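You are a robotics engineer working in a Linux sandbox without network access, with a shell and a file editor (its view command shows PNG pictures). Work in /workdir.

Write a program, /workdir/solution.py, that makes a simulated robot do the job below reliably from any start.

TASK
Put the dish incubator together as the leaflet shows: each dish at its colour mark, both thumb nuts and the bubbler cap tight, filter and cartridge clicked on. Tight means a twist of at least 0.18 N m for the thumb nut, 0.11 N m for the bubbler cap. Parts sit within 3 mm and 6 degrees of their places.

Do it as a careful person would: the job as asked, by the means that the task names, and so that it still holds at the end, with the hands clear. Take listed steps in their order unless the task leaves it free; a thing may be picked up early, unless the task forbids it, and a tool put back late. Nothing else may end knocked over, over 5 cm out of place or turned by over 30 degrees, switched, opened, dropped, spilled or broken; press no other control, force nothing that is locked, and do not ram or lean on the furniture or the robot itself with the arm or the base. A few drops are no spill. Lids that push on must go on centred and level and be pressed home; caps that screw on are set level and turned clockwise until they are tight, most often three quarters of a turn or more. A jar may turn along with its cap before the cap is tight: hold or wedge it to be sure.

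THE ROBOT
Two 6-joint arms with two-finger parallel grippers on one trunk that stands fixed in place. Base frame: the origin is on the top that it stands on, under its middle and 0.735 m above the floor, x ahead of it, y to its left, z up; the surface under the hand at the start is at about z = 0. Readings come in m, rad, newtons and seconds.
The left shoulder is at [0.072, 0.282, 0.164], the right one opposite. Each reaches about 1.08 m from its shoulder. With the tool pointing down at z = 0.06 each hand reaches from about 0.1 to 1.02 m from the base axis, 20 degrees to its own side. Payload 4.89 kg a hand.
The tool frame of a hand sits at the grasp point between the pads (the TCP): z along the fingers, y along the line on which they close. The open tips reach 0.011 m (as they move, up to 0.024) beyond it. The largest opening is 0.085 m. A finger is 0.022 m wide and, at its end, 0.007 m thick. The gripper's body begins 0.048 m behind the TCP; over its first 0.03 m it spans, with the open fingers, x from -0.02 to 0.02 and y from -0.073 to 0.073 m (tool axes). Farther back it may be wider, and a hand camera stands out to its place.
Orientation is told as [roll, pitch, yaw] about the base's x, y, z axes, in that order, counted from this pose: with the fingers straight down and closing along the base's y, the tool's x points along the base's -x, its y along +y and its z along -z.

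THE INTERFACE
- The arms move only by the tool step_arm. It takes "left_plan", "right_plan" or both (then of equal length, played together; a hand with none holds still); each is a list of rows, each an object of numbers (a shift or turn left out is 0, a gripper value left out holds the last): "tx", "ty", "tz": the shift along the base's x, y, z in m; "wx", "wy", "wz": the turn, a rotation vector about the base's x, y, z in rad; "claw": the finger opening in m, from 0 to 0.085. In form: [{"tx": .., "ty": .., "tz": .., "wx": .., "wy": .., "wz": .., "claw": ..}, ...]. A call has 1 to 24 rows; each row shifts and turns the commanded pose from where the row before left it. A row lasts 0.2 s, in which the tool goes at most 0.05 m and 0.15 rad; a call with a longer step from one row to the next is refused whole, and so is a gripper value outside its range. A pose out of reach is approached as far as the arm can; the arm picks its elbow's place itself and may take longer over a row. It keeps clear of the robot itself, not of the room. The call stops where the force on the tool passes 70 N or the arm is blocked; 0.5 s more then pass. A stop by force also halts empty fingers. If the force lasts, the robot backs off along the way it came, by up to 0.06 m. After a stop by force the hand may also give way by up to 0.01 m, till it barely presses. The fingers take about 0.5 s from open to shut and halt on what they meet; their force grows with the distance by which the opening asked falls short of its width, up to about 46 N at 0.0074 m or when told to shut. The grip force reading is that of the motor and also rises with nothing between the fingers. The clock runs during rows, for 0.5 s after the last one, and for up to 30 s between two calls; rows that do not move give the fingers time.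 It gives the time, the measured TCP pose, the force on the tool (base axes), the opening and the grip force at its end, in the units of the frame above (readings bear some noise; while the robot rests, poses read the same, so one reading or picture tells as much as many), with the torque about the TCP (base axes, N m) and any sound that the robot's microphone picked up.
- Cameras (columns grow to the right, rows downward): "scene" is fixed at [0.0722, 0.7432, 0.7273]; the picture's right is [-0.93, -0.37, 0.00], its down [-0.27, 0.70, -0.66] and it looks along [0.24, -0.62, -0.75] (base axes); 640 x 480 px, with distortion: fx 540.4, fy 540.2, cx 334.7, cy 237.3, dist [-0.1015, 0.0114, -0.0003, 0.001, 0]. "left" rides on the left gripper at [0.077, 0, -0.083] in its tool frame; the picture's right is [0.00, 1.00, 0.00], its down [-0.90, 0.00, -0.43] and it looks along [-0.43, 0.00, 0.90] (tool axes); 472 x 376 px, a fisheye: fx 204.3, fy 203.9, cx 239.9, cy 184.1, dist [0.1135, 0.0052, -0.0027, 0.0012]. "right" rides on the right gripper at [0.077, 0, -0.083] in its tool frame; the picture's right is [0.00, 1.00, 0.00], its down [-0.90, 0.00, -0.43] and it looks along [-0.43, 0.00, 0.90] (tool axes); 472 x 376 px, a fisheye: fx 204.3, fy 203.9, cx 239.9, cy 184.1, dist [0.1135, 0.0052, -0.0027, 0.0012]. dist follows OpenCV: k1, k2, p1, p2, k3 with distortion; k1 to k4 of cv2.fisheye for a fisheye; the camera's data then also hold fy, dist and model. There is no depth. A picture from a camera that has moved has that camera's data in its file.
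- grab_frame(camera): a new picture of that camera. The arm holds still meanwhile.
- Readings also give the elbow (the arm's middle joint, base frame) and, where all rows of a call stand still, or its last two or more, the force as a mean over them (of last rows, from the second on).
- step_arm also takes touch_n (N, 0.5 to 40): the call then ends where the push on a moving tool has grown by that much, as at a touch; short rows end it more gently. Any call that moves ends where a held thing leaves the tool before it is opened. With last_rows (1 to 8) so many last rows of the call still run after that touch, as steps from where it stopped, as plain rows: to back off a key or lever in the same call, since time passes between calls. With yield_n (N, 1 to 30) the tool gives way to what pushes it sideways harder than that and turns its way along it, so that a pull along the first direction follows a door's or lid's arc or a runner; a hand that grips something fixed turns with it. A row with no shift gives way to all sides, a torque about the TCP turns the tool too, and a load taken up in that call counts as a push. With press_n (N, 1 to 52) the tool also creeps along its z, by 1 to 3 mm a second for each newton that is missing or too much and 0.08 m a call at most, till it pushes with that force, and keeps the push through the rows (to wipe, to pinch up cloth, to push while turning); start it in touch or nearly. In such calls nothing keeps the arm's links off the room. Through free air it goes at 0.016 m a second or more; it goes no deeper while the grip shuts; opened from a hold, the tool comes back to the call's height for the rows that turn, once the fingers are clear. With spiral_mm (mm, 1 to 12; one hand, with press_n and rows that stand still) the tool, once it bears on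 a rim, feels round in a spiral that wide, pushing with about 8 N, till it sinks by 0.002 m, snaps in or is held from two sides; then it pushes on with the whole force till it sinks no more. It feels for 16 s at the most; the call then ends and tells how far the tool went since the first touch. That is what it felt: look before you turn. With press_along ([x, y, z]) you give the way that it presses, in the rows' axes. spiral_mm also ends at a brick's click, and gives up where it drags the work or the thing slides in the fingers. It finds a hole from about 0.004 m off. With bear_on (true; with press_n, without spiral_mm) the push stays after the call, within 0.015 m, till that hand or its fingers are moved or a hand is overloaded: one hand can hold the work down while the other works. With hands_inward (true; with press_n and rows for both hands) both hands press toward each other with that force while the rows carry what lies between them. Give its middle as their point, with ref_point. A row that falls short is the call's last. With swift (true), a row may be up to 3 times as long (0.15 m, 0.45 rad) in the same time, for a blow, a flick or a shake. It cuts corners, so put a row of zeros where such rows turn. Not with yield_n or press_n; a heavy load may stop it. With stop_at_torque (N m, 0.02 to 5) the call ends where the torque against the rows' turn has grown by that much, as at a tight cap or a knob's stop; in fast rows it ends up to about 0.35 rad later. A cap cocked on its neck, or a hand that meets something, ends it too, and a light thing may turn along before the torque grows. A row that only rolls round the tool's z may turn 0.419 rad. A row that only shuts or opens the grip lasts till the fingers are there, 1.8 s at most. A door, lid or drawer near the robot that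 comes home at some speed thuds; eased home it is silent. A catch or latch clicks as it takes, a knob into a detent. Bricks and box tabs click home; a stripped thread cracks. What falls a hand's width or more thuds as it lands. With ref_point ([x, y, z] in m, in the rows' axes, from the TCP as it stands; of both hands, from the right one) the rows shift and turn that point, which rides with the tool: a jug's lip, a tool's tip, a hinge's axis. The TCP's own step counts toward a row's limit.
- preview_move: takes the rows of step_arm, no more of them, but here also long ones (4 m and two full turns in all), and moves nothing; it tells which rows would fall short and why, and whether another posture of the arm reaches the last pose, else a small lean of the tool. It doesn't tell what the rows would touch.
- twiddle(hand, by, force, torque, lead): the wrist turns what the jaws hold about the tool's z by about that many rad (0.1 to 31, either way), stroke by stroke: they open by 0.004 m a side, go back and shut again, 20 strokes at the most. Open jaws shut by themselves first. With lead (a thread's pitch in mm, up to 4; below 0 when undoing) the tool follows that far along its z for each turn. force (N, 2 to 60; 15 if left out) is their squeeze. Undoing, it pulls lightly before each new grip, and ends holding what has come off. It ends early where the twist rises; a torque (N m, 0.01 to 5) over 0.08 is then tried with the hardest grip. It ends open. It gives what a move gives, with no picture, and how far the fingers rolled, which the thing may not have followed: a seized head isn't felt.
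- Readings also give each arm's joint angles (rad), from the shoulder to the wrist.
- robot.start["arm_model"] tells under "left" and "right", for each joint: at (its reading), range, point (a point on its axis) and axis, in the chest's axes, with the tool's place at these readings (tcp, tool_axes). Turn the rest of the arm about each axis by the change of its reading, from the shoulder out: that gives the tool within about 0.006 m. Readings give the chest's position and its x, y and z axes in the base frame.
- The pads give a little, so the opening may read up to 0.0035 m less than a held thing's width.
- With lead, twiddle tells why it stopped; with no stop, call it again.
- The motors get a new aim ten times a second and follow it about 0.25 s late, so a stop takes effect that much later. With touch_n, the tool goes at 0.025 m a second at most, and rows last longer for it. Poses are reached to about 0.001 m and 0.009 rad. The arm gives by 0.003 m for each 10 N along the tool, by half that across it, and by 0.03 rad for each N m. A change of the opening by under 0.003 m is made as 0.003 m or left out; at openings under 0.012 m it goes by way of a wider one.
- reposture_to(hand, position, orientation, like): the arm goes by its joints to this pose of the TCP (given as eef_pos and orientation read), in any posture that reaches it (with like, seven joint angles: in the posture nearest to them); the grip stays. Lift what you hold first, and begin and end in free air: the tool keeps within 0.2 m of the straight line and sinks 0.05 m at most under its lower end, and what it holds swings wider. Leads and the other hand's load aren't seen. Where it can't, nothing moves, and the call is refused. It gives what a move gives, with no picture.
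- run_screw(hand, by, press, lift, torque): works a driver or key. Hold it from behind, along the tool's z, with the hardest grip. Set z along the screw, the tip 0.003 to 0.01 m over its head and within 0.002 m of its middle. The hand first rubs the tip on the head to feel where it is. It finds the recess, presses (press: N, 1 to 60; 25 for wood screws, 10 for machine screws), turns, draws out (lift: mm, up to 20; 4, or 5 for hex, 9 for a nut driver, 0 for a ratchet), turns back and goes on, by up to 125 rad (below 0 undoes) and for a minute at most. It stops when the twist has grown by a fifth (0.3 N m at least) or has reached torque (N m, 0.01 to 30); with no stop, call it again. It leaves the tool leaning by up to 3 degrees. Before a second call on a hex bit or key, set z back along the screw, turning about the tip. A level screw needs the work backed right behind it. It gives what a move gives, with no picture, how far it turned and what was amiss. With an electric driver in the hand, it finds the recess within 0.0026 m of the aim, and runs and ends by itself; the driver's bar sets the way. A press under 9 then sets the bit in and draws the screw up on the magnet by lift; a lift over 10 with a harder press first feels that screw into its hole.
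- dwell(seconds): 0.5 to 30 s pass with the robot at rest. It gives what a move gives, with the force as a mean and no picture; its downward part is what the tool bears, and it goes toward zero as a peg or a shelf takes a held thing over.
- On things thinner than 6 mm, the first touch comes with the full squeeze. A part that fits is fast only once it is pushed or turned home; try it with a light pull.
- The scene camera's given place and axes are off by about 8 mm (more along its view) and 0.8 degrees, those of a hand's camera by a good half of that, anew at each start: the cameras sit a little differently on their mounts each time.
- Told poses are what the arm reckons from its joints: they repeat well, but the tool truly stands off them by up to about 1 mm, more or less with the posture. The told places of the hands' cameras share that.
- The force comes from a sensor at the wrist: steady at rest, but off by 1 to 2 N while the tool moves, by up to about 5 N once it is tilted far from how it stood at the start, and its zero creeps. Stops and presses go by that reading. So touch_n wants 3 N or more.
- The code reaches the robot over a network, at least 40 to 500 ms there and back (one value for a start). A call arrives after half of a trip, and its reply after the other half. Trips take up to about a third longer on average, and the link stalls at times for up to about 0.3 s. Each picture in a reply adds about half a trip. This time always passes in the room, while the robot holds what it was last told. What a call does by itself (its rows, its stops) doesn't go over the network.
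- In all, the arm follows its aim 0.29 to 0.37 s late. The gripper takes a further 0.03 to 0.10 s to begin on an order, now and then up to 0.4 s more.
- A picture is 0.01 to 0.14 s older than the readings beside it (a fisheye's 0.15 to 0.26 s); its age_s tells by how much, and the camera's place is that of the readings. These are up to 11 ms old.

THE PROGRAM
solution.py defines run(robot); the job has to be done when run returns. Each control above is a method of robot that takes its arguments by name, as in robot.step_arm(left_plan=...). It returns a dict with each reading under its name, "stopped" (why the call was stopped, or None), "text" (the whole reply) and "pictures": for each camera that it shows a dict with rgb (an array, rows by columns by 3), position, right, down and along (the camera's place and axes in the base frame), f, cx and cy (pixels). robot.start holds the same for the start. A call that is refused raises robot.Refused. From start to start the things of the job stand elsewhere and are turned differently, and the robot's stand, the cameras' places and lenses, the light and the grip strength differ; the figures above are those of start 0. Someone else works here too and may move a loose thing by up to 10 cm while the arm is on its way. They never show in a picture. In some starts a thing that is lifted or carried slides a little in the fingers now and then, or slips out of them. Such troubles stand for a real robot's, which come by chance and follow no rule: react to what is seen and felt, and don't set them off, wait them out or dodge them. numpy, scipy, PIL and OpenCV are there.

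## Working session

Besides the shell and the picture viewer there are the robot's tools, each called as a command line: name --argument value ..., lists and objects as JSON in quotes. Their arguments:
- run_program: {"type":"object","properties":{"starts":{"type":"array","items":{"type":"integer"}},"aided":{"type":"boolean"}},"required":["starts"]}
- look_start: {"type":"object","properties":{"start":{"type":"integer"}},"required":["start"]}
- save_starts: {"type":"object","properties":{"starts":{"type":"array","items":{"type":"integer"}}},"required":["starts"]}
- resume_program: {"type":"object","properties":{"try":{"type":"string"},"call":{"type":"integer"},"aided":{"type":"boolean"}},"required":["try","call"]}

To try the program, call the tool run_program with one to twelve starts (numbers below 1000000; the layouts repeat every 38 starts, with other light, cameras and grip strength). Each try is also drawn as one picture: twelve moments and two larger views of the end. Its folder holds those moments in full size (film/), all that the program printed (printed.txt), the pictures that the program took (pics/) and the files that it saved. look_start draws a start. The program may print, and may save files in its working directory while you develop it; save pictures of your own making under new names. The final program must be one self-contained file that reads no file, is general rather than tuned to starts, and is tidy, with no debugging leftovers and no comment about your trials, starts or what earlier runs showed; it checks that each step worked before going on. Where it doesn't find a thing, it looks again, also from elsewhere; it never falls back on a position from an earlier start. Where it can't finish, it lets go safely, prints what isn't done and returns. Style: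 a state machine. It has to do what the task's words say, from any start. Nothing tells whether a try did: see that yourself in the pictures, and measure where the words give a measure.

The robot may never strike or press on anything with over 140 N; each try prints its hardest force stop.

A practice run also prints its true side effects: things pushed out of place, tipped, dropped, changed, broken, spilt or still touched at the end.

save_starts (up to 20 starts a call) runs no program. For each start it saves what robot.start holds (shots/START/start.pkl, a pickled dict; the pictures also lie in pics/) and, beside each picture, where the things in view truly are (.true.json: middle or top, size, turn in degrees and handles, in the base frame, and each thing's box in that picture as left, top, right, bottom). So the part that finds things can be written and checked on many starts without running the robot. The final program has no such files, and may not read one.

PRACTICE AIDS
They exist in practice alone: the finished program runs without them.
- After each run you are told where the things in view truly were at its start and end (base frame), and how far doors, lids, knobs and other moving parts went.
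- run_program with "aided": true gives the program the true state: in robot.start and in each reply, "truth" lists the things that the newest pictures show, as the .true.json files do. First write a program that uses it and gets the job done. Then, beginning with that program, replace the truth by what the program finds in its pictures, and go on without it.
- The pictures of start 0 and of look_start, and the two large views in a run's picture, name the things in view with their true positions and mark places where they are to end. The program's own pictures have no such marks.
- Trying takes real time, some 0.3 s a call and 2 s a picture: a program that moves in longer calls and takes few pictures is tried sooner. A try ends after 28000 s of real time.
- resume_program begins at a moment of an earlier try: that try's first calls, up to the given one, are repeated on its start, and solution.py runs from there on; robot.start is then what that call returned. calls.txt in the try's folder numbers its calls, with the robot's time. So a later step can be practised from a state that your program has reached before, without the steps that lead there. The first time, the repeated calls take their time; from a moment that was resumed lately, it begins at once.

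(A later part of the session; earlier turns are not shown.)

View /workdir/view/a.png

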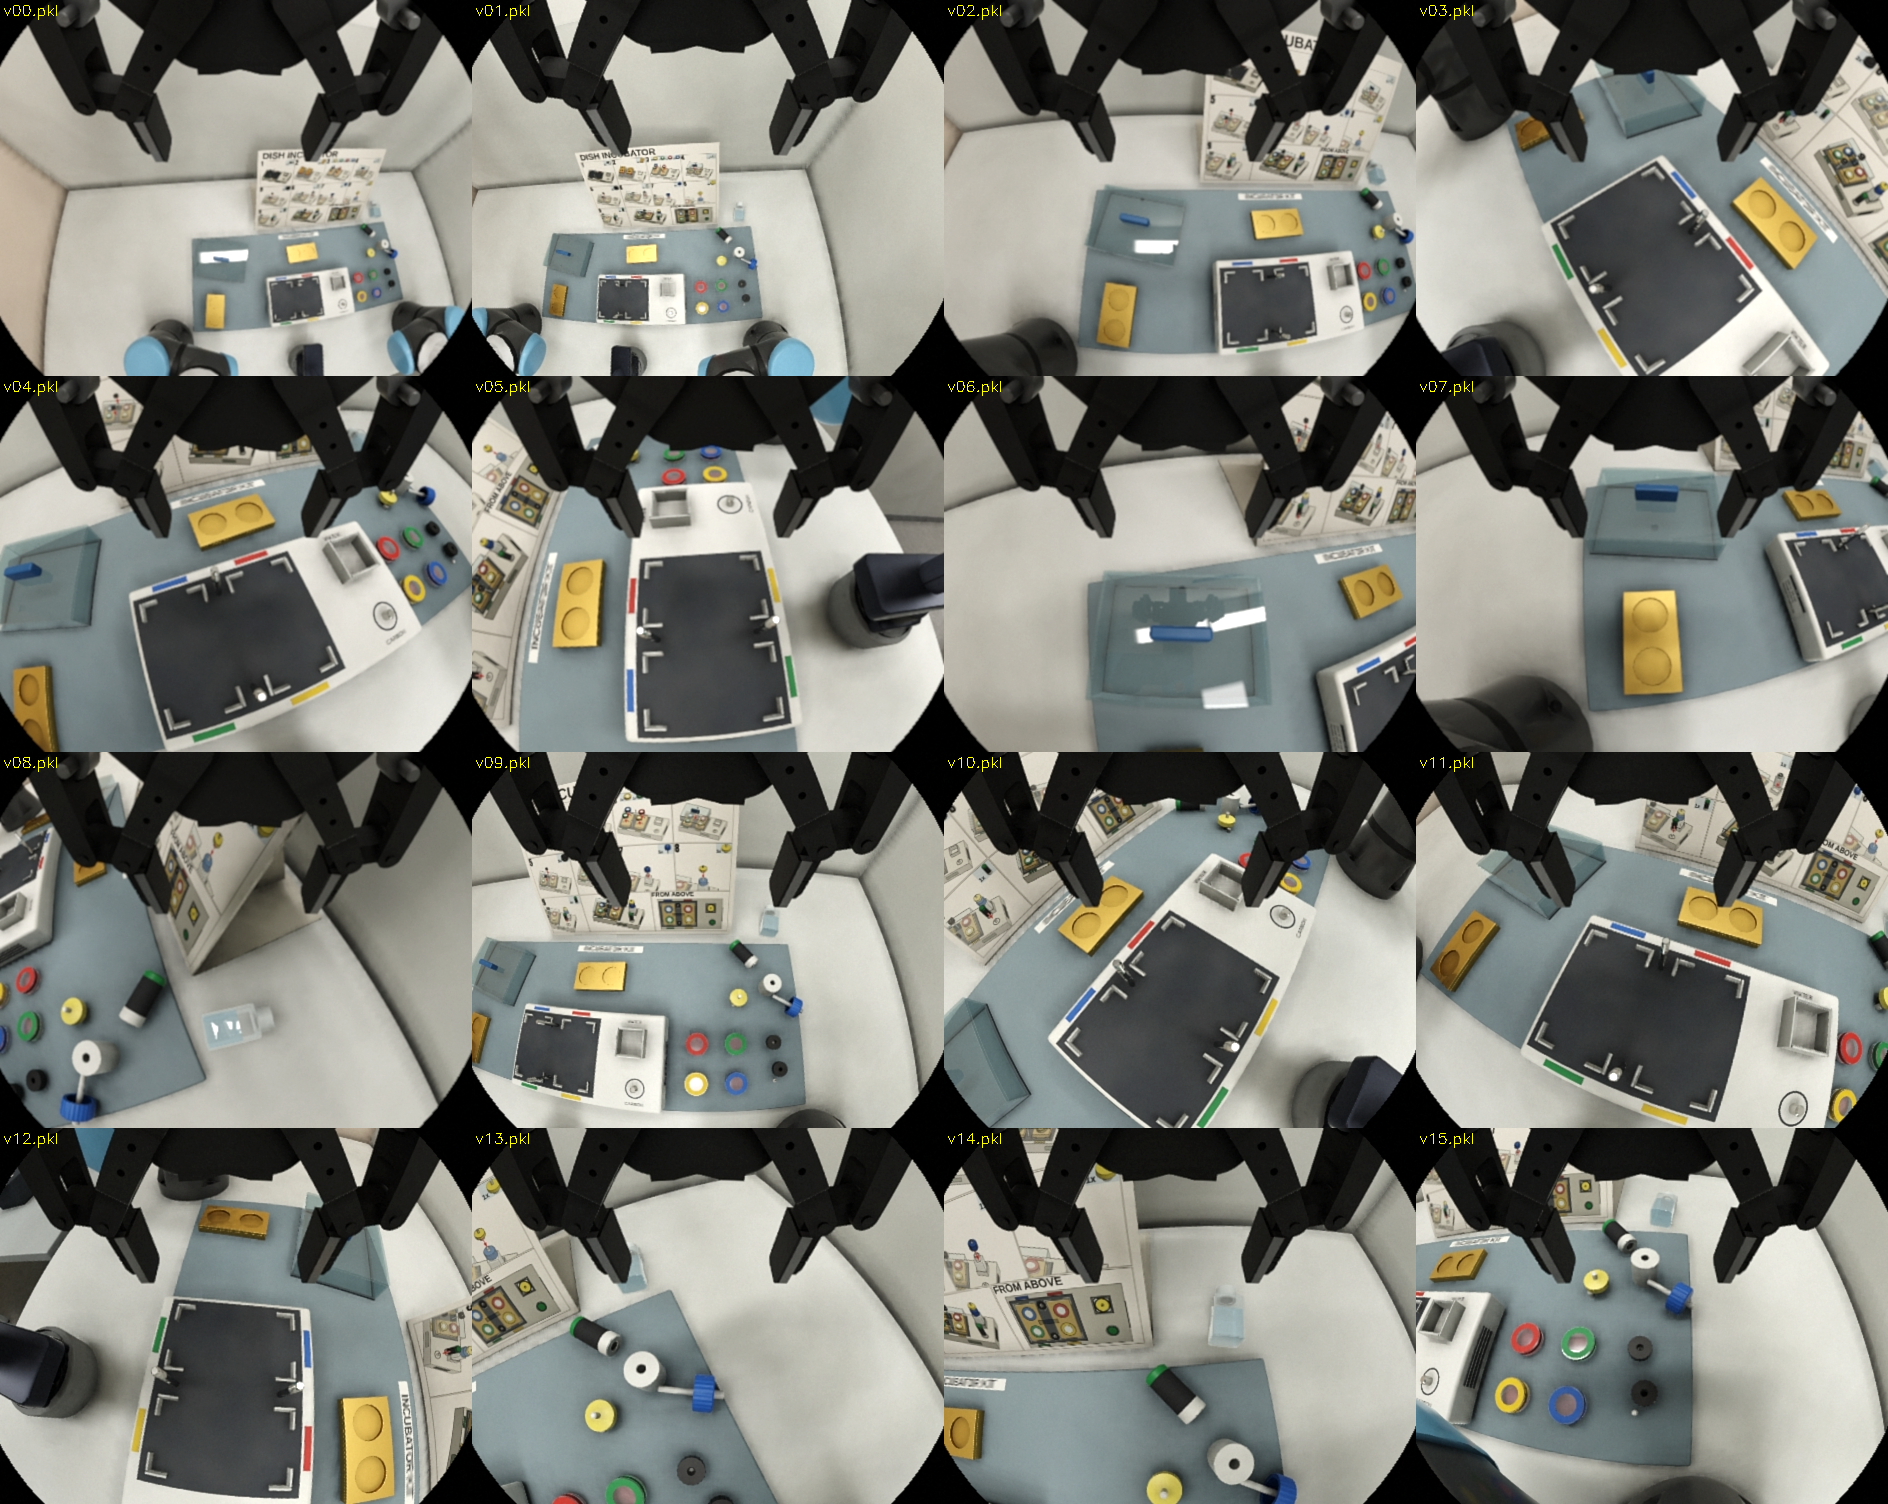

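run_program --starts '[38,40,41,42,43,44,45,46,47,48,50,51]' --aided true

```text
start 38: the program ran to its end; ended at 73 s after 51 calls; force stops 0; side effects: none; picture: runs/018_start38/film.png
truly, at the start (base frame, m): dish plate middle [0.219, 0.294, 0.015], turned 157.0 degrees; dish plate middle [0.256, 0.41, 0.015], turned 101.0 degrees; blue culture dish middle [0.263, -0.174, 0.015], turned -86.0 degrees; red culture dish middle [0.323, -0.105, 0.015], turned -86.0 degrees; green culture dish middle [0.327, -0.169, 0.015], turned -86.0 degrees; yellow culture dish middle [0.258, -0.109, 0.015], turned -86.0 degrees; chamber cover middle [0.4, 0.342, 0.037], turned -86.0 degrees; humidifier bottle middle [0.405, 0.18, 0.042], turned 88.0 degrees; thumb nut middle [0.268, -0.241, 0.015], turned -86.0 degrees; thumb nut middle [0.313, -0.256, 0.015], turned 166.0 degrees; bubbler cap middle [0.454, -0.237, 0.025], turned 28.0 degrees; gas filter middle [0.382, -0.18, 0.024], turned -95.0 degrees; carbon cartridge middle [0.514, -0.15, 0.021], turned 64.0 degrees; incubator leaflet middle [0.618, 0.108, 0.133], turned -86.0 degrees; incubator kit board middle [0.349, 0.088, 0.023], turned -86.0 degrees; incubator base middle [0.277, 0.083, 0.055], turned -86.0 degrees
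truly, at the end (base frame, m): dish plate middle [0.219, 0.294, 0.015], turned 157.0 degrees; dish plate middle [0.256, 0.41, 0.015], turned 101.0 degrees; blue culture dish middle [0.263, -0.174, 0.015], turned -86.0 degrees; red culture dish middle [0.323, -0.105, 0.015], turned -86.0 degrees; green culture dish middle [0.327, -0.169, 0.015], turned -86.0 degrees; yellow culture dish middle [0.258, -0.109, 0.015], turned -86.0 degrees; chamber cover middle [0.4, 0.342, 0.037], turned -86.0 degrees; humidifier bottle middle [0.405, 0.18, 0.042], turned 88.0 degrees; thumb nut middle [0.268, -0.241, 0.015], turned -86.0 degrees; thumb nut middle [0.313, -0.256, 0.015], turned 166.0 degrees; bubbler cap middle [0.454, -0.237, 0.025], turned 28.0 degrees; gas filter middle [0.382, -0.18, 0.024], turned -95.0 degrees; carbon cartridge middle [0.514, -0.15, 0.021], turned 64.0 degrees

start 40: the program ran to its end; ended at 66 s after 51 calls; force stops 0; side effects: none; picture: runs/018_start40/film.png
truly, at the start (base frame, m): dish plate middle [0.41, 0.122, 0.015], turned 99.0 degrees; dish plate middle [0.262, 0.384, 0.015], turned 43.0 degrees; blue culture dish middle [0.222, -0.224, 0.015], turned -90.0 degrees; red culture dish middle [0.288, -0.159, 0.015], turned -90.0 degrees; green culture dish middle [0.287, -0.224, 0.015], turned -90.0 degrees; yellow culture dish middle [0.223, -0.159, 0.015], turned -90.0 degrees; chamber cover middle [0.424, 0.373, 0.037], turned 107.0 degrees; humidifier bottle middle [0.431, -0.062, 0.042], turned -37.0 degrees; thumb nut middle [0.205, -0.273, 0.015], turned 88.0 degrees; thumb nut middle [0.301, -0.301, 0.015], turned 35.0 degrees; bubbler cap middle [0.39, -0.318, 0.025], turned -56.0 degrees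; gas filter middle [0.355, -0.225, 0.024], turned -90.0 degrees; carbon cartridge middle [0.451, -0.203, 0.021], turned -87.0 degrees; incubator leaflet middle [0.599, 0.028, 0.133], turned -90.0 degrees; incubator kit board middle [0.329, 0.03, 0.023], turned -90.0 degrees; incubator base middle [0.257, 0.031, 0.055], turned -90.0 degrees
truly, at the end (base frame, m): dish plate middle [0.41, 0.122, 0.015], turned 99.0 degrees; dish plate middle [0.262, 0.384, 0.015], turned 43.0 degrees; blue culture dish middle [0.222, -0.224, 0.015], turned -90.0 degrees; red culture dish middle [0.288, -0.159, 0.015], turned -90.0 degrees; green culture dish middle [0.287, -0.224, 0.015], turned -90.0 degrees; yellow culture dish middle [0.223, -0.159, 0.015], turned -90.0 degrees; chamber cover middle [0.424, 0.373, 0.037], turned 107.0 degrees; humidifier bottle middle [0.431, -0.062, 0.042], turned -37.0 degrees; thumb nut middle [0.205, -0.273, 0.015], turned 88.0 degrees; thumb nut middle [0.301, -0.301, 0.015], turned 35.0 degrees; bubbler cap middle [0.39, -0.318, 0.025], turned -56.0 degrees; gas filter middle [0.355, -0.225, 0.024], turned -90.0 degrees; carbon cartridge middle [0.451, -0.203, 0.021], turned -87.0 degrees

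start 41: the program ran to its end; ended at 74 s after 51 calls; force stops 0; side effects: none; picture: runs/018_start41/film.png
truly, at the start (base frame, m): dish plate middle [0.204, 0.154, 0.015], turned -75.0 degrees; dish plate middle [0.181, 0.285, 0.015], turned -94.0 degrees; blue culture dish middle [0.259, -0.317, 0.015], turned 69.0 degrees; red culture dish middle [0.373, -0.216, 0.015], turned 127.0 degrees; green culture dish middle [0.335, -0.288, 0.015], turned -78.0 degrees; yellow culture dish middle [0.287, -0.237, 0.015], turned 122.0 degrees; chamber cover middle [0.336, 0.229, 0.037], turned -78.0 degrees; humidifier bottle middle [0.362, 0.061, 0.042], turned -132.0 degrees; thumb nut middle [0.276, -0.402, 0.015], turned -72.0 degrees; thumb nut middle [0.372, -0.371, 0.015], turned 159.0 degrees; bubbler cap middle [0.503, -0.338, 0.025], turned 113.0 degrees; gas filter middle [0.414, -0.305, 0.024], turned 93.0 degrees; carbon cartridge middle [0.477, -0.229, 0.021], turned -79.0 degrees; incubator leaflet middle [0.584, 0.027, 0.133], turned -78.0 degrees; incubator kit board middle [0.32, -0.03, 0.023], turned -78.0 degrees
truly, at the end (base frame, m): dish plate middle [0.204, 0.154, 0.015], turned -75.0 degrees; dish plate middle [0.181, 0.285, 0.015], turned -94.0 degrees; blue culture dish middle [0.259, -0.317, 0.015], turned 69.0 degrees; red culture dish middle [0.373, -0.216, 0.015], turned 127.0 degrees; green culture dish middle [0.335, -0.288, 0.015], turned -78.0 degrees; yellow culture dish middle [0.287, -0.237, 0.015], turned 122.0 degrees; chamber cover middle [0.336, 0.229, 0.037], turned -78.0 degrees; humidifier bottle middle [0.362, 0.061, 0.042], turned -132.0 degrees; thumb nut middle [0.276, -0.402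, 0.015], turned -72.0 degrees; thumb nut middle [0.372, -0.371, 0.015], turned 159.0 degrees; bubbler cap middle [0.503, -0.338, 0.025], turned 113.0 degrees; gas filter middle [0.414, -0.305, 0.024], turned 93.0 degrees; carbon cartridge middle [0.477, -0.229, 0.021], turned -79.0 degrees

start 42: the program ran to its end; ended at 65 s after 51 calls; force stops 0; side effects: none; picture: runs/018_start42/film.png
truly, at the start (base frame, m): dish plate middle [0.267, 0.214, 0.015], turned -87.0 degrees; dish plate middle [0.204, 0.304, 0.015], turned 70.0 degrees; blue culture dish middle [0.233, -0.246, 0.015], turned -90.0 degrees; red culture dish middle [0.328, -0.177, 0.015], turned -15.0 degrees; green culture dish middle [0.298, -0.246, 0.015], turned -90.0 degrees; yellow culture dish middle [0.263, -0.177, 0.015], turned -92.0 degrees; chamber cover middle [0.436, 0.269, 0.037], turned -91.0 degrees; humidifier bottle middle [0.416, -0.138, 0.042], turned 36.0 degrees; thumb nut middle [0.219, -0.325, 0.015], turned -41.0 degrees; thumb nut middle [0.289, -0.367, 0.015], turned -152.0 degrees; bubbler cap middle [0.351, -0.305, 0.025], turned -177.0 degrees; gas filter middle [0.426, -0.202, 0.024], turned 63.0 degrees; carbon cartridge middle [0.467, -0.288, 0.021], turned 125.0 degrees; incubator leaflet middle [0.61, 0.006, 0.133], turned -90.0 degrees; incubator kit board middle [0.34, 0.008, 0.023], turned -90.0 degrees
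truly, at the end (base frame, m): dish plate middle [0.267, 0.214, 0.015], turned -87.0 degrees; dish plate middle [0.204, 0.304, 0.015], turned 70.0 degrees; blue culture dish middle [0.233, -0.246, 0.015], turned -90.0 degrees; red culture dish middle [0.328, -0.177, 0.015], turned -15.0 degrees; green culture dish middle [0.298, -0.246, 0.015], turned -90.0 degrees; yellow culture dish middle [0.263, -0.177, 0.015], turned -92.0 degrees; chamber cover middle [0.436, 0.269, 0.037], turned -91.0 degrees; humidifier bottle middle [0.416, -0.138, 0.042], turned 36.0 degrees; thumb nut middle [0.219, -0.325, 0.015], turned -41.0 degrees; thumb nut middle [0.289, -0.367, 0.015], turned -152.0 degrees; bubbler cap middle [0.351, -0.305, 0.025], turned -177.0 degrees; gas filter middle [0.426, -0.202, 0.024], turned 63.0 degrees; carbon cartridge middle [0.467, -0.288, 0.021], turned 125.0 degrees

start 43: the program ran to its end; ended at 77 s after 51 calls; force stops 0; side effects: none; picture: runs/018_start43/film.png
truly, at the start (base frame, m): dish plate middle [0.319, 0.387, 0.013], turned -107.0 degrees; dish plate middle [0.443, 0.12, 0.015], turned -81.0 degrees; blue culture dish middle [0.25, -0.299, 0.015], turned 86.0 degrees; red culture dish middle [0.339, -0.198, 0.015], turned -27.0 degrees; green culture dish middle [0.325, -0.293, 0.015], turned 81.0 degrees; yellow culture dish middle [0.26, -0.197, 0.015], turned -86.0 degrees; chamber cover middle [0.407, 0.252, 0.037], turned -86.0 degrees; humidifier bottle middle [0.475, -0.009, 0.042], turned 130.0 degrees; thumb nut middle [0.255, -0.386, 0.015], turned -140.0 degrees; thumb nut middle [0.303, -0.361, 0.015], turned -110.0 degrees; bubbler cap middle [0.481, -0.299, 0.025], turned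 -13.0 degrees; gas filter middle [0.395, -0.292, 0.024], turned 170.0 degrees; carbon cartridge middle [0.61, -0.276, 0.013], turned 174.0 degrees; incubator leaflet middle [0.622, 0.015, 0.133], turned -86.0 degrees; incubator kit board middle [0.353, -0.001, 0.023], turned -86.0 degrees; incubator base middle [0.281, -0.006, 0.055], turned -86.0 degrees
truly, at the end (base frame, m): dish plate middle [0.319, 0.387, 0.013], turned -107.0 degrees; dish plate middle [0.443, 0.12, 0.015], turned -81.0 degrees; blue culture dish middle [0.25, -0.299, 0.015], turned 86.0 degrees; red culture dish middle [0.339, -0.198, 0.015], turned -27.0 degrees; green culture dish middle [0.325, -0.293, 0.015], turned 81.0 degrees; yellow culture dish middle [0.26, -0.197, 0.015], turned -86.0 degrees; chamber cover middle [0.407, 0.252, 0.037], turned -86.0 degrees; humidifier bottle middle [0.475, -0.009, 0.042], turned 130.0 degrees; thumb nut middle [0.255, -0.386, 0.015], turned -140.0 degrees; thumb nut middle [0.303, -0.361, 0.015], turned -110.0 degrees; bubbler cap middle [0.481, -0.299, 0.025], turned -13.0 degrees; gas filter middle [0.395, -0.292, 0.024], turned 170.0 degrees; carbon cartridge middle [0.61, -0.276, 0.013], turned 174.0 degrees

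start 44: the program crashed; ended at 31 s after 25 calls; force stops 0; side effects: none; picture: runs/018_start44/film.png
truly, at the start (base frame, m): dish plate middle [0.25, 0.217, 0.015], turned -85.0 degrees; dish plate middle [0.228, 0.375, 0.015], turned -79.0 degrees; blue culture dish middle [0.232, -0.244, 0.015], turned -88.0 degrees; red culture dish middle [0.295, -0.177, 0.015], turned -88.0 degrees; green culture dish middle [0.297, -0.242, 0.015], turned -88.0 degrees; yellow culture dish middle [0.23, -0.179, 0.015], turned -88.0 degrees; chamber cover middle [0.393, 0.265, 0.037], turned -88.0 degrees; humidifier bottle middle [0.348, -0.365, 0.042], turned -1.0 degrees; thumb nut middle [0.234, -0.311, 0.015], turned -88.0 degrees; thumb nut middle [0.286, -0.322, 0.015], turned 104.0 degrees; bubbler cap middle [0.426, -0.346, 0.025], turned 135.0 degrees; gas filter middle [0.446, -0.283, 0.024], turned 25.0 degrees; carbon cartridge middle [0.461, -0.208, 0.021], turned 178.0 degrees; incubator leaflet middle [0.6, 0.021, 0.133], turned -88.0 degrees; incubator kit board middle [0.33, 0.014, 0.023], turned -88.0 degrees; incubator base middle [0.258, 0.012, 0.055], turned -88.0 degrees
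truly, at the end (base frame, m): dish plate middle [0.25, 0.217, 0.015], turned -85.0 degrees; dish plate middle [0.228, 0.375, 0.015], turned -79.0 degrees; blue culture dish middle [0.232, -0.244, 0.015], turned -88.0 degrees; red culture dish middle [0.295, -0.177, 0.015], turned -88.0 degrees; green culture dish middle [0.297, -0.242, 0.015], turned -88.0 degrees; yellow culture dish middle [0.23, -0.179, 0.015], turned -88.0 degrees; chamber cover middle [0.393, 0.265, 0.037], turned -88.0 degrees; humidifier bottle middle [0.348, -0.365, 0.042], turned -1.0 degrees; thumb nut middle [0.234, -0.311, 0.015], turned -88.0 degrees; thumb nut middle [0.286, -0.322, 0.015], turned 104.0 degrees; bubbler cap middle [0.426, -0.346, 0.025], turned 135.0 degrees; gas filter middle [0.446, -0.283, 0.024], turned 25.0 degrees; carbon cartridge middle [0.461, -0.208, 0.021], turned 178.0 degrees; incubator kit board middle [0.33, 0.014, 0.023], turned -88.0 degrees; incubator base middle [0.258, 0.012, 0.055], turned -88.0 degrees
Traceback (most recent call last):
  File "solution.py", line 907, in run
    arm.follow(w.route(arm,arm.pose,arm.rest,WIDE_OPEN))
    ~~~~~~~~~~^^^^^^^^^^^^^^^^^^^^^^^^^^^^^^^^^^^^^^^^^^
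  File "solution.py", line 653, in follow
    goal = way[-1]
           ~~~^^^^
TypeError: 'NoneType' object is not subscriptable

start 45: the program crashed; ended at 8 s after 4 calls; force stops 0; side effects: none; picture: runs/018_start45/film.png
truly, at the start (base frame, m): dish plate middle [0.462, 0.157, 0.015], turned -29.0 degrees; dish plate middle [0.299, 0.461, 0.015], turned 68.0 degrees; blue culture dish middle [0.17, -0.153, 0.015], turned -103.0 degrees; red culture dish middle [0.248, -0.104, 0.015], turned -103.0 degrees; green culture dish middle [0.233, -0.167, 0.015], turned -103.0 degrees; yellow culture dish middle [0.184, -0.09, 0.015], turned -103.0 degrees; chamber cover middle [0.521, 0.361, 0.037], turned 126.0 degrees; humidifier bottle middle [0.286, -0.328, 0.038], turned 149.0 degrees; thumb nut middle [0.178, -0.298, 0.013], turned 171.0 degrees; thumb nut middle [0.261, -0.24, 0.015], turned -80.0 degrees; bubbler cap middle [0.391, -0.253, 0.025], turned 147.0 degrees; gas filter middle [0.3, -0.182, 0.024], turned -103.0 degrees; carbon cartridge middle [0.352, -0.177, 0.021], turned -121.0 degrees; incubator leaflet middle [0.591, 0.013, 0.133], turned -103.0 degrees
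truly, at the end (base frame, m): dish plate middle [0.462, 0.157, 0.015], turned -29.0 degrees; dish plate middle [0.299, 0.461, 0.015], turned 68.0 degrees; blue culture dish middle [0.17, -0.153, 0.015], turned -103.0 degrees; red culture dish middle [0.248, -0.104, 0.015], turned -103.0 degrees; green culture dish middle [0.233, -0.167, 0.015], turned -103.0 degrees; yellow culture dish middle [0.184, -0.09, 0.015], turned -103.0 degrees; chamber cover middle [0.521, 0.361, 0.037], turned 126.0 degrees; humidifier bottle middle [0.286, -0.328, 0.038], turned 149.0 degrees; thumb nut middle [0.178, -0.298, 0.013], turned 171.0 degrees; thumb nut middle [0.261, -0.24, 0.015], turned -80.0 degrees; bubbler cap middle [0.391, -0.253, 0.025], turned 147.0 degrees; gas filter middle [0.3, -0.182, 0.024], turned -103.0 degrees; carbon cartridge middle [0.352, -0.177, 0.021], turned -121.0 degrees
Traceback (most recent call last):
  File "solution.py", line 891, in run
    w.base=w.bench=truth_base(U); w.items=truth_items(U)
                   ~~~~~~~~~~^^^
  File "solution.py", line 853, in truth_base
    b=[t for t in T if t['name']=='incubator kit board'][0]
      ~~~~~~~~~~~~~~~~~~~~~~~~~~~~~~~~~~~~~~~~~~~~~~~~~~^^^
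IndexError: list index out of range

start 46: the program crashed; ended at 38 s after 25 calls; force stops 0; side effects: none; picture: runs/018_start46/film.png
truly, at the start (base frame, m): dish plate middle [0.439, 0.031, 0.015], turned 62.0 degrees; dish plate middle [0.28, 0.309, 0.015], turned 31.0 degrees; blue culture dish middle [0.208, -0.171, 0.015], turned -99.0 degrees; red culture dish middle [0.331, -0.113, 0.015], turned -159.0 degrees; green culture dish middle [0.272, -0.181, 0.015], turned -99.0 degrees; yellow culture dish middle [0.218, -0.107, 0.015], turned -99.0 degrees; chamber cover middle [0.55, 0.335, 0.037], turned 167.0 degrees; humidifier bottle middle [0.211, -0.288, 0.042], turned 12.0 degrees; thumb nut middle [0.197, -0.237, 0.015], turned -99.0 degrees; thumb nut middle [0.261, -0.247, 0.015], turned -99.0 degrees; bubbler cap middle [0.406, -0.248, 0.025], turned -9.0 degrees; gas filter middle [0.339, -0.192, 0.024], turned -99.0 degrees; carbon cartridge middle [0.577, -0.264, 0.013], turned -27.0 degrees; incubator leaflet middle [0.618, 0.021, 0.133], turned -99.0 degrees; incubator kit board middle [0.352, 0.064, 0.023], turned -99.0 degrees; incubator base middle [0.281, 0.076, 0.055], turned -99.0 degrees
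truly, at the end (base frame, m): dish plate middle [0.439, 0.031, 0.015], turned 62.0 degrees; dish plate middle [0.28, 0.309, 0.015], turned 31.0 degrees; blue culture dish middle [0.208, -0.171, 0.015], turned -99.0 degrees; red culture dish middle [0.331, -0.113, 0.015], turned -159.0 degrees; green culture dish middle [0.272, -0.181, 0.015], turned -99.0 degrees; yellow culture dish middle [0.218, -0.107, 0.015], turned -99.0 degrees; chamber cover middle [0.55, 0.335, 0.037], turned 167.0 degrees; humidifier bottle middle [0.211, -0.288, 0.042], turned 12.0 degrees; thumb nut middle [0.197, -0.237, 0.015], turned -99.0 degrees; thumb nut middle [0.261, -0.247, 0.015], turned -99.0 degrees; bubbler cap middle [0.406, -0.248, 0.025], turned -9.0 degrees; gas filter middle [0.339, -0.192, 0.024], turned -99.0 degrees; carbon cartridge middle [0.577, -0.264, 0.013], turned -27.0 degrees; incubator base middle [0.281, 0.076, 0.055], turned -99.0 degrees; incubator kit board middle [0.352, 0.064, 0.023], turned -99.0 degrees
Traceback (most recent call last):
  File "solution.py", line 907, in run
    arm.follow(w.route(arm,arm.pose,arm.rest,WIDE_OPEN))
    ~~~~~~~~~~^^^^^^^^^^^^^^^^^^^^^^^^^^^^^^^^^^^^^^^^^^
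  File "solution.py", line 653, in follow
    goal = way[-1]
           ~~~^^^^
TypeError: 'NoneType' object is not subscriptable

start 47: the program ran to its end; ended at 71 s after 51 calls; force stops 0; side effects: none; picture: runs/018_start47/film.png
truly, at the start (base frame, m): dish plate middle [0.308, 0.247, 0.015], turned -95.0 degrees; dish plate middle [0.343, 0.431, 0.013], turned 10.0 degrees; blue culture dish middle [0.185, -0.214, 0.015], turned 47.0 degrees; red culture dish middle [0.285, -0.149, 0.015], turned -98.0 degrees; green culture dish middle [0.283, -0.201, 0.015], turned 179.0 degrees; yellow culture dish middle [0.22, -0.139, 0.015], turned -98.0 degrees; chamber cover middle [0.459, 0.172, 0.037], turned 78.0 degrees; humidifier bottle middle [0.468, -0.021, 0.042], turned -103.0 degrees; thumb nut middle [0.222, -0.339, 0.011], turned -47.0 degrees; thumb nut middle [0.265, -0.279, 0.015], turned -98.0 degrees; bubbler cap middle [0.363, -0.334, 0.025], turned 79.0 degrees; gas filter middle [0.342, -0.223, 0.024], turned -98.0 degrees; carbon cartridge middle [0.533, -0.252, 0.013], turned -147.0 degrees; incubator leaflet middle [0.619, -0.006, 0.133], turned -98.0 degrees; incubator kit board middle [0.352, 0.034, 0.023], turned -98.0 degrees; incubator base middle [0.281, 0.044, 0.055], turned -98.0 degrees
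truly, at the end (base frame, m): dish plate middle [0.308, 0.247, 0.015], turned -95.0 degrees; dish plate middle [0.343, 0.431, 0.013], turned 10.0 degrees; blue culture dish middle [0.185, -0.214, 0.015], turned 47.0 degrees; red culture dish middle [0.285, -0.149, 0.015], turned -98.0 degrees; green culture dish middle [0.283, -0.201, 0.015], turned 179.0 degrees; yellow culture dish middle [0.22, -0.139, 0.015], turned -98.0 degrees; chamber cover middle [0.459, 0.172, 0.037], turned 78.0 degrees; humidifier bottle middle [0.468, -0.021, 0.042], turned -103.0 degrees; thumb nut middle [0.222, -0.339, 0.011], turned -47.0 degrees; thumb nut middle [0.265, -0.279, 0.015], turned -98.0 degrees; bubbler cap middle [0.363, -0.334, 0.025], turned 79.0 degrees; gas filter middle [0.342, -0.223, 0.024], turned -98.0 degrees; carbon cartridge middle [0.533, -0.252, 0.013], turned -147.0 degrees

start 48: the program ran to its end; ended at 79 s after 51 calls; force stops 0; side effects: none; picture: runs/018_start48/film.png
truly, at the start (base frame, m): dish plate middle [0.357, 0.058, 0.015], turned 112.0 degrees; dish plate middle [0.112, 0.215, 0.015], turned 175.0 degrees; blue culture dish middle [0.257, -0.317, 0.015], turned 110.0 degrees; red culture dish middle [0.303, -0.235, 0.015], turned -162.0 degrees; green culture dish middle [0.325, -0.311, 0.015], turned -77.0 degrees; yellow culture dish middle [0.247, -0.263, 0.015], turned -77.0 degrees; chamber cover middle [0.315, 0.206, 0.037], turned -77.0 degrees; humidifier bottle middle [0.382, -0.078, 0.042], turned 153.0 degrees; thumb nut middle [0.29, -0.447, 0.015], turned 179.0 degrees; thumb nut middle [0.303, -0.373, 0.015], turned -158.0 degrees; bubbler cap middle [0.499, -0.382, 0.025], turned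 -37.0 degrees; gas filter middle [0.384, -0.283, 0.024], turned 42.0 degrees; carbon cartridge middle [0.518, -0.297, 0.021], turned 16.0 degrees; incubator leaflet middle [0.567, 0.008, 0.133], turned -77.0 degrees; incubator kit board middle [0.305, -0.054, 0.023], turned -77.0 degrees; incubator base middle [0.235, -0.07, 0.055], turned -77.0 degrees
truly, at the end (base frame, m): dish plate middle [0.357, 0.058, 0.015], turned 112.0 degrees; dish plate middle [0.112, 0.215, 0.015], turned 175.0 degrees; blue culture dish middle [0.257, -0.317, 0.015], turned 110.0 degrees; red culture dish middle [0.303, -0.235, 0.015], turned -162.0 degrees; green culture dish middle [0.325, -0.311, 0.015], turned -77.0 degrees; yellow culture dish middle [0.247, -0.263, 0.015], turned -77.0 degrees; chamber cover middle [0.315, 0.206, 0.037], turned -77.0 degrees; humidifier bottle middle [0.382, -0.078, 0.042], turned 153.0 degrees; thumb nut middle [0.29, -0.447, 0.015], turned 179.0 degrees; thumb nut middle [0.303, -0.373, 0.015], turned -158.0 degrees; bubbler cap middle [0.499, -0.382, 0.025], turned -37.0 degrees; gas filter middle [0.384, -0.283, 0.024], turned 42.0 degrees; carbon cartridge middle [0.518, -0.297, 0.021], turned 16.0 degrees

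start 50: the program ran to its end; ended at 71 s after 51 calls; force stops 0; side effects: none; picture: runs/018_start50/film.png
truly, at the start (base frame, m): dish plate middle [0.185, 0.209, 0.015], turned -12.0 degrees; dish plate middle [0.23, 0.352, 0.015], turned -148.0 degrees; blue culture dish middle [0.244, -0.28, 0.015], turned -87.0 degrees; red culture dish middle [0.295, -0.216, 0.015], turned -12.0 degrees; green culture dish middle [0.309, -0.277, 0.015], turned -87.0 degrees; yellow culture dish middle [0.241, -0.215, 0.015], turned -87.0 degrees; chamber cover middle [0.438, 0.292, 0.036], turned -88.0 degrees; humidifier bottle middle [0.461, 0.006, 0.042], turned 67.0 degrees; thumb nut middle [0.252, -0.391, 0.015], turned 160.0 degrees; thumb nut middle [0.323, -0.362, 0.015], turned -79.0 degrees; bubbler cap middle [0.493, -0.334, 0.025], turned -131.0 degrees; gas filter middle [0.362, -0.298, 0.024], turned 106.0 degrees; carbon cartridge middle [0.416, -0.301, 0.021], turned -134.0 degrees; incubator leaflet middle [0.606, -0.008, 0.133], turned -87.0 degrees; incubator kit board middle [0.337, -0.02, 0.023], turned -87.0 degrees; incubator base middle [0.265, -0.024, 0.055], turned -87.0 degrees
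truly, at the end (base frame, m): dish plate middle [0.185, 0.209, 0.015], turned -12.0 degrees; dish plate middle [0.23, 0.352, 0.015], turned -148.0 degrees; blue culture dish middle [0.244, -0.28, 0.015], turned -87.0 degrees; red culture dish middle [0.295, -0.216, 0.015], turned -12.0 degrees; green culture dish middle [0.309, -0.277, 0.015], turned -87.0 degrees; yellow culture dish middle [0.241, -0.215, 0.015], turned -87.0 degrees; chamber cover middle [0.438, 0.292, 0.036], turned -88.0 degrees; humidifier bottle middle [0.461, 0.006, 0.042], turned 67.0 degrees; thumb nut middle [0.252, -0.391, 0.015], turned 160.0 degrees; thumb nut middle [0.323, -0.362, 0.015], turned -79.0 degrees; bubbler cap middle [0.493, -0.334, 0.025], turned -131.0 degrees; gas filter middle [0.362, -0.298, 0.024], turned 106.0 degrees; carbon cartridge middle [0.416, -0.301, 0.021], turned -134.0 degrees

start 51: the program ran to its end; ended at 67 s after 52 calls; force stops 0; side effects: none; picture: runs/018_start51/film.png
truly, at the start (base frame, m): dish plate middle [0.304, 0.159, 0.015], turned -95.0 degrees; dish plate middle [0.32, 0.346, 0.013], turned 27.0 degrees; blue culture dish middle [0.213, -0.293, 0.015], turned -98.0 degrees; red culture dish middle [0.286, -0.237, 0.015], turned -98.0 degrees; green culture dish middle [0.278, -0.301, 0.015], turned -98.0 degrees; yellow culture dish middle [0.222, -0.228, 0.015], turned -98.0 degrees; chamber cover middle [0.485, 0.266, 0.037], turned -165.0 degrees; humidifier bottle middle [0.416, -0.021, 0.042], turned -97.0 degrees; thumb nut middle [0.204, -0.359, 0.015], turned -98.0 degrees; thumb nut middle [0.248, -0.349, 0.015], turned -168.0 degrees; bubbler cap middle [0.297, -0.387, 0.025],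 turned 162.0 degrees; gas filter middle [0.345, -0.31, 0.024], turned -98.0 degrees; carbon cartridge middle [0.398, -0.314, 0.021], turned 131.0 degrees; incubator leaflet middle [0.62, -0.08, 0.133], turned -97.0 degrees; incubator kit board middle [0.351, -0.054, 0.023], turned -98.0 degrees; incubator base middle [0.28, -0.044, 0.055], turned -98.0 degrees
truly, at the end (base frame, m): dish plate middle [0.304, 0.159, 0.015], turned -95.0 degrees; dish plate middle [0.32, 0.346, 0.013], turned 27.0 degrees; blue culture dish middle [0.213, -0.293, 0.015], turned -98.0 degrees; red culture dish middle [0.286, -0.237, 0.015], turned -98.0 degrees; green culture dish middle [0.278, -0.301, 0.015], turned -98.0 degrees; yellow culture dish middle [0.222, -0.228, 0.015], turned -98.0 degrees; chamber cover middle [0.485, 0.266, 0.037], turned -165.0 degrees; humidifier bottle middle [0.416, -0.021, 0.042], turned -97.0 degrees; thumb nut middle [0.204, -0.359, 0.015], turned -98.0 degrees; thumb nut middle [0.248, -0.349, 0.015], turned -168.0 degrees; bubbler cap middle [0.297, -0.387, 0.025], turned 162.0 degrees; gas filter middle [0.345, -0.31, 0.024], turned -98.0 degrees; carbon cartridge middle [0.398, -0.314, 0.021], turned 131.0 degrees
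```

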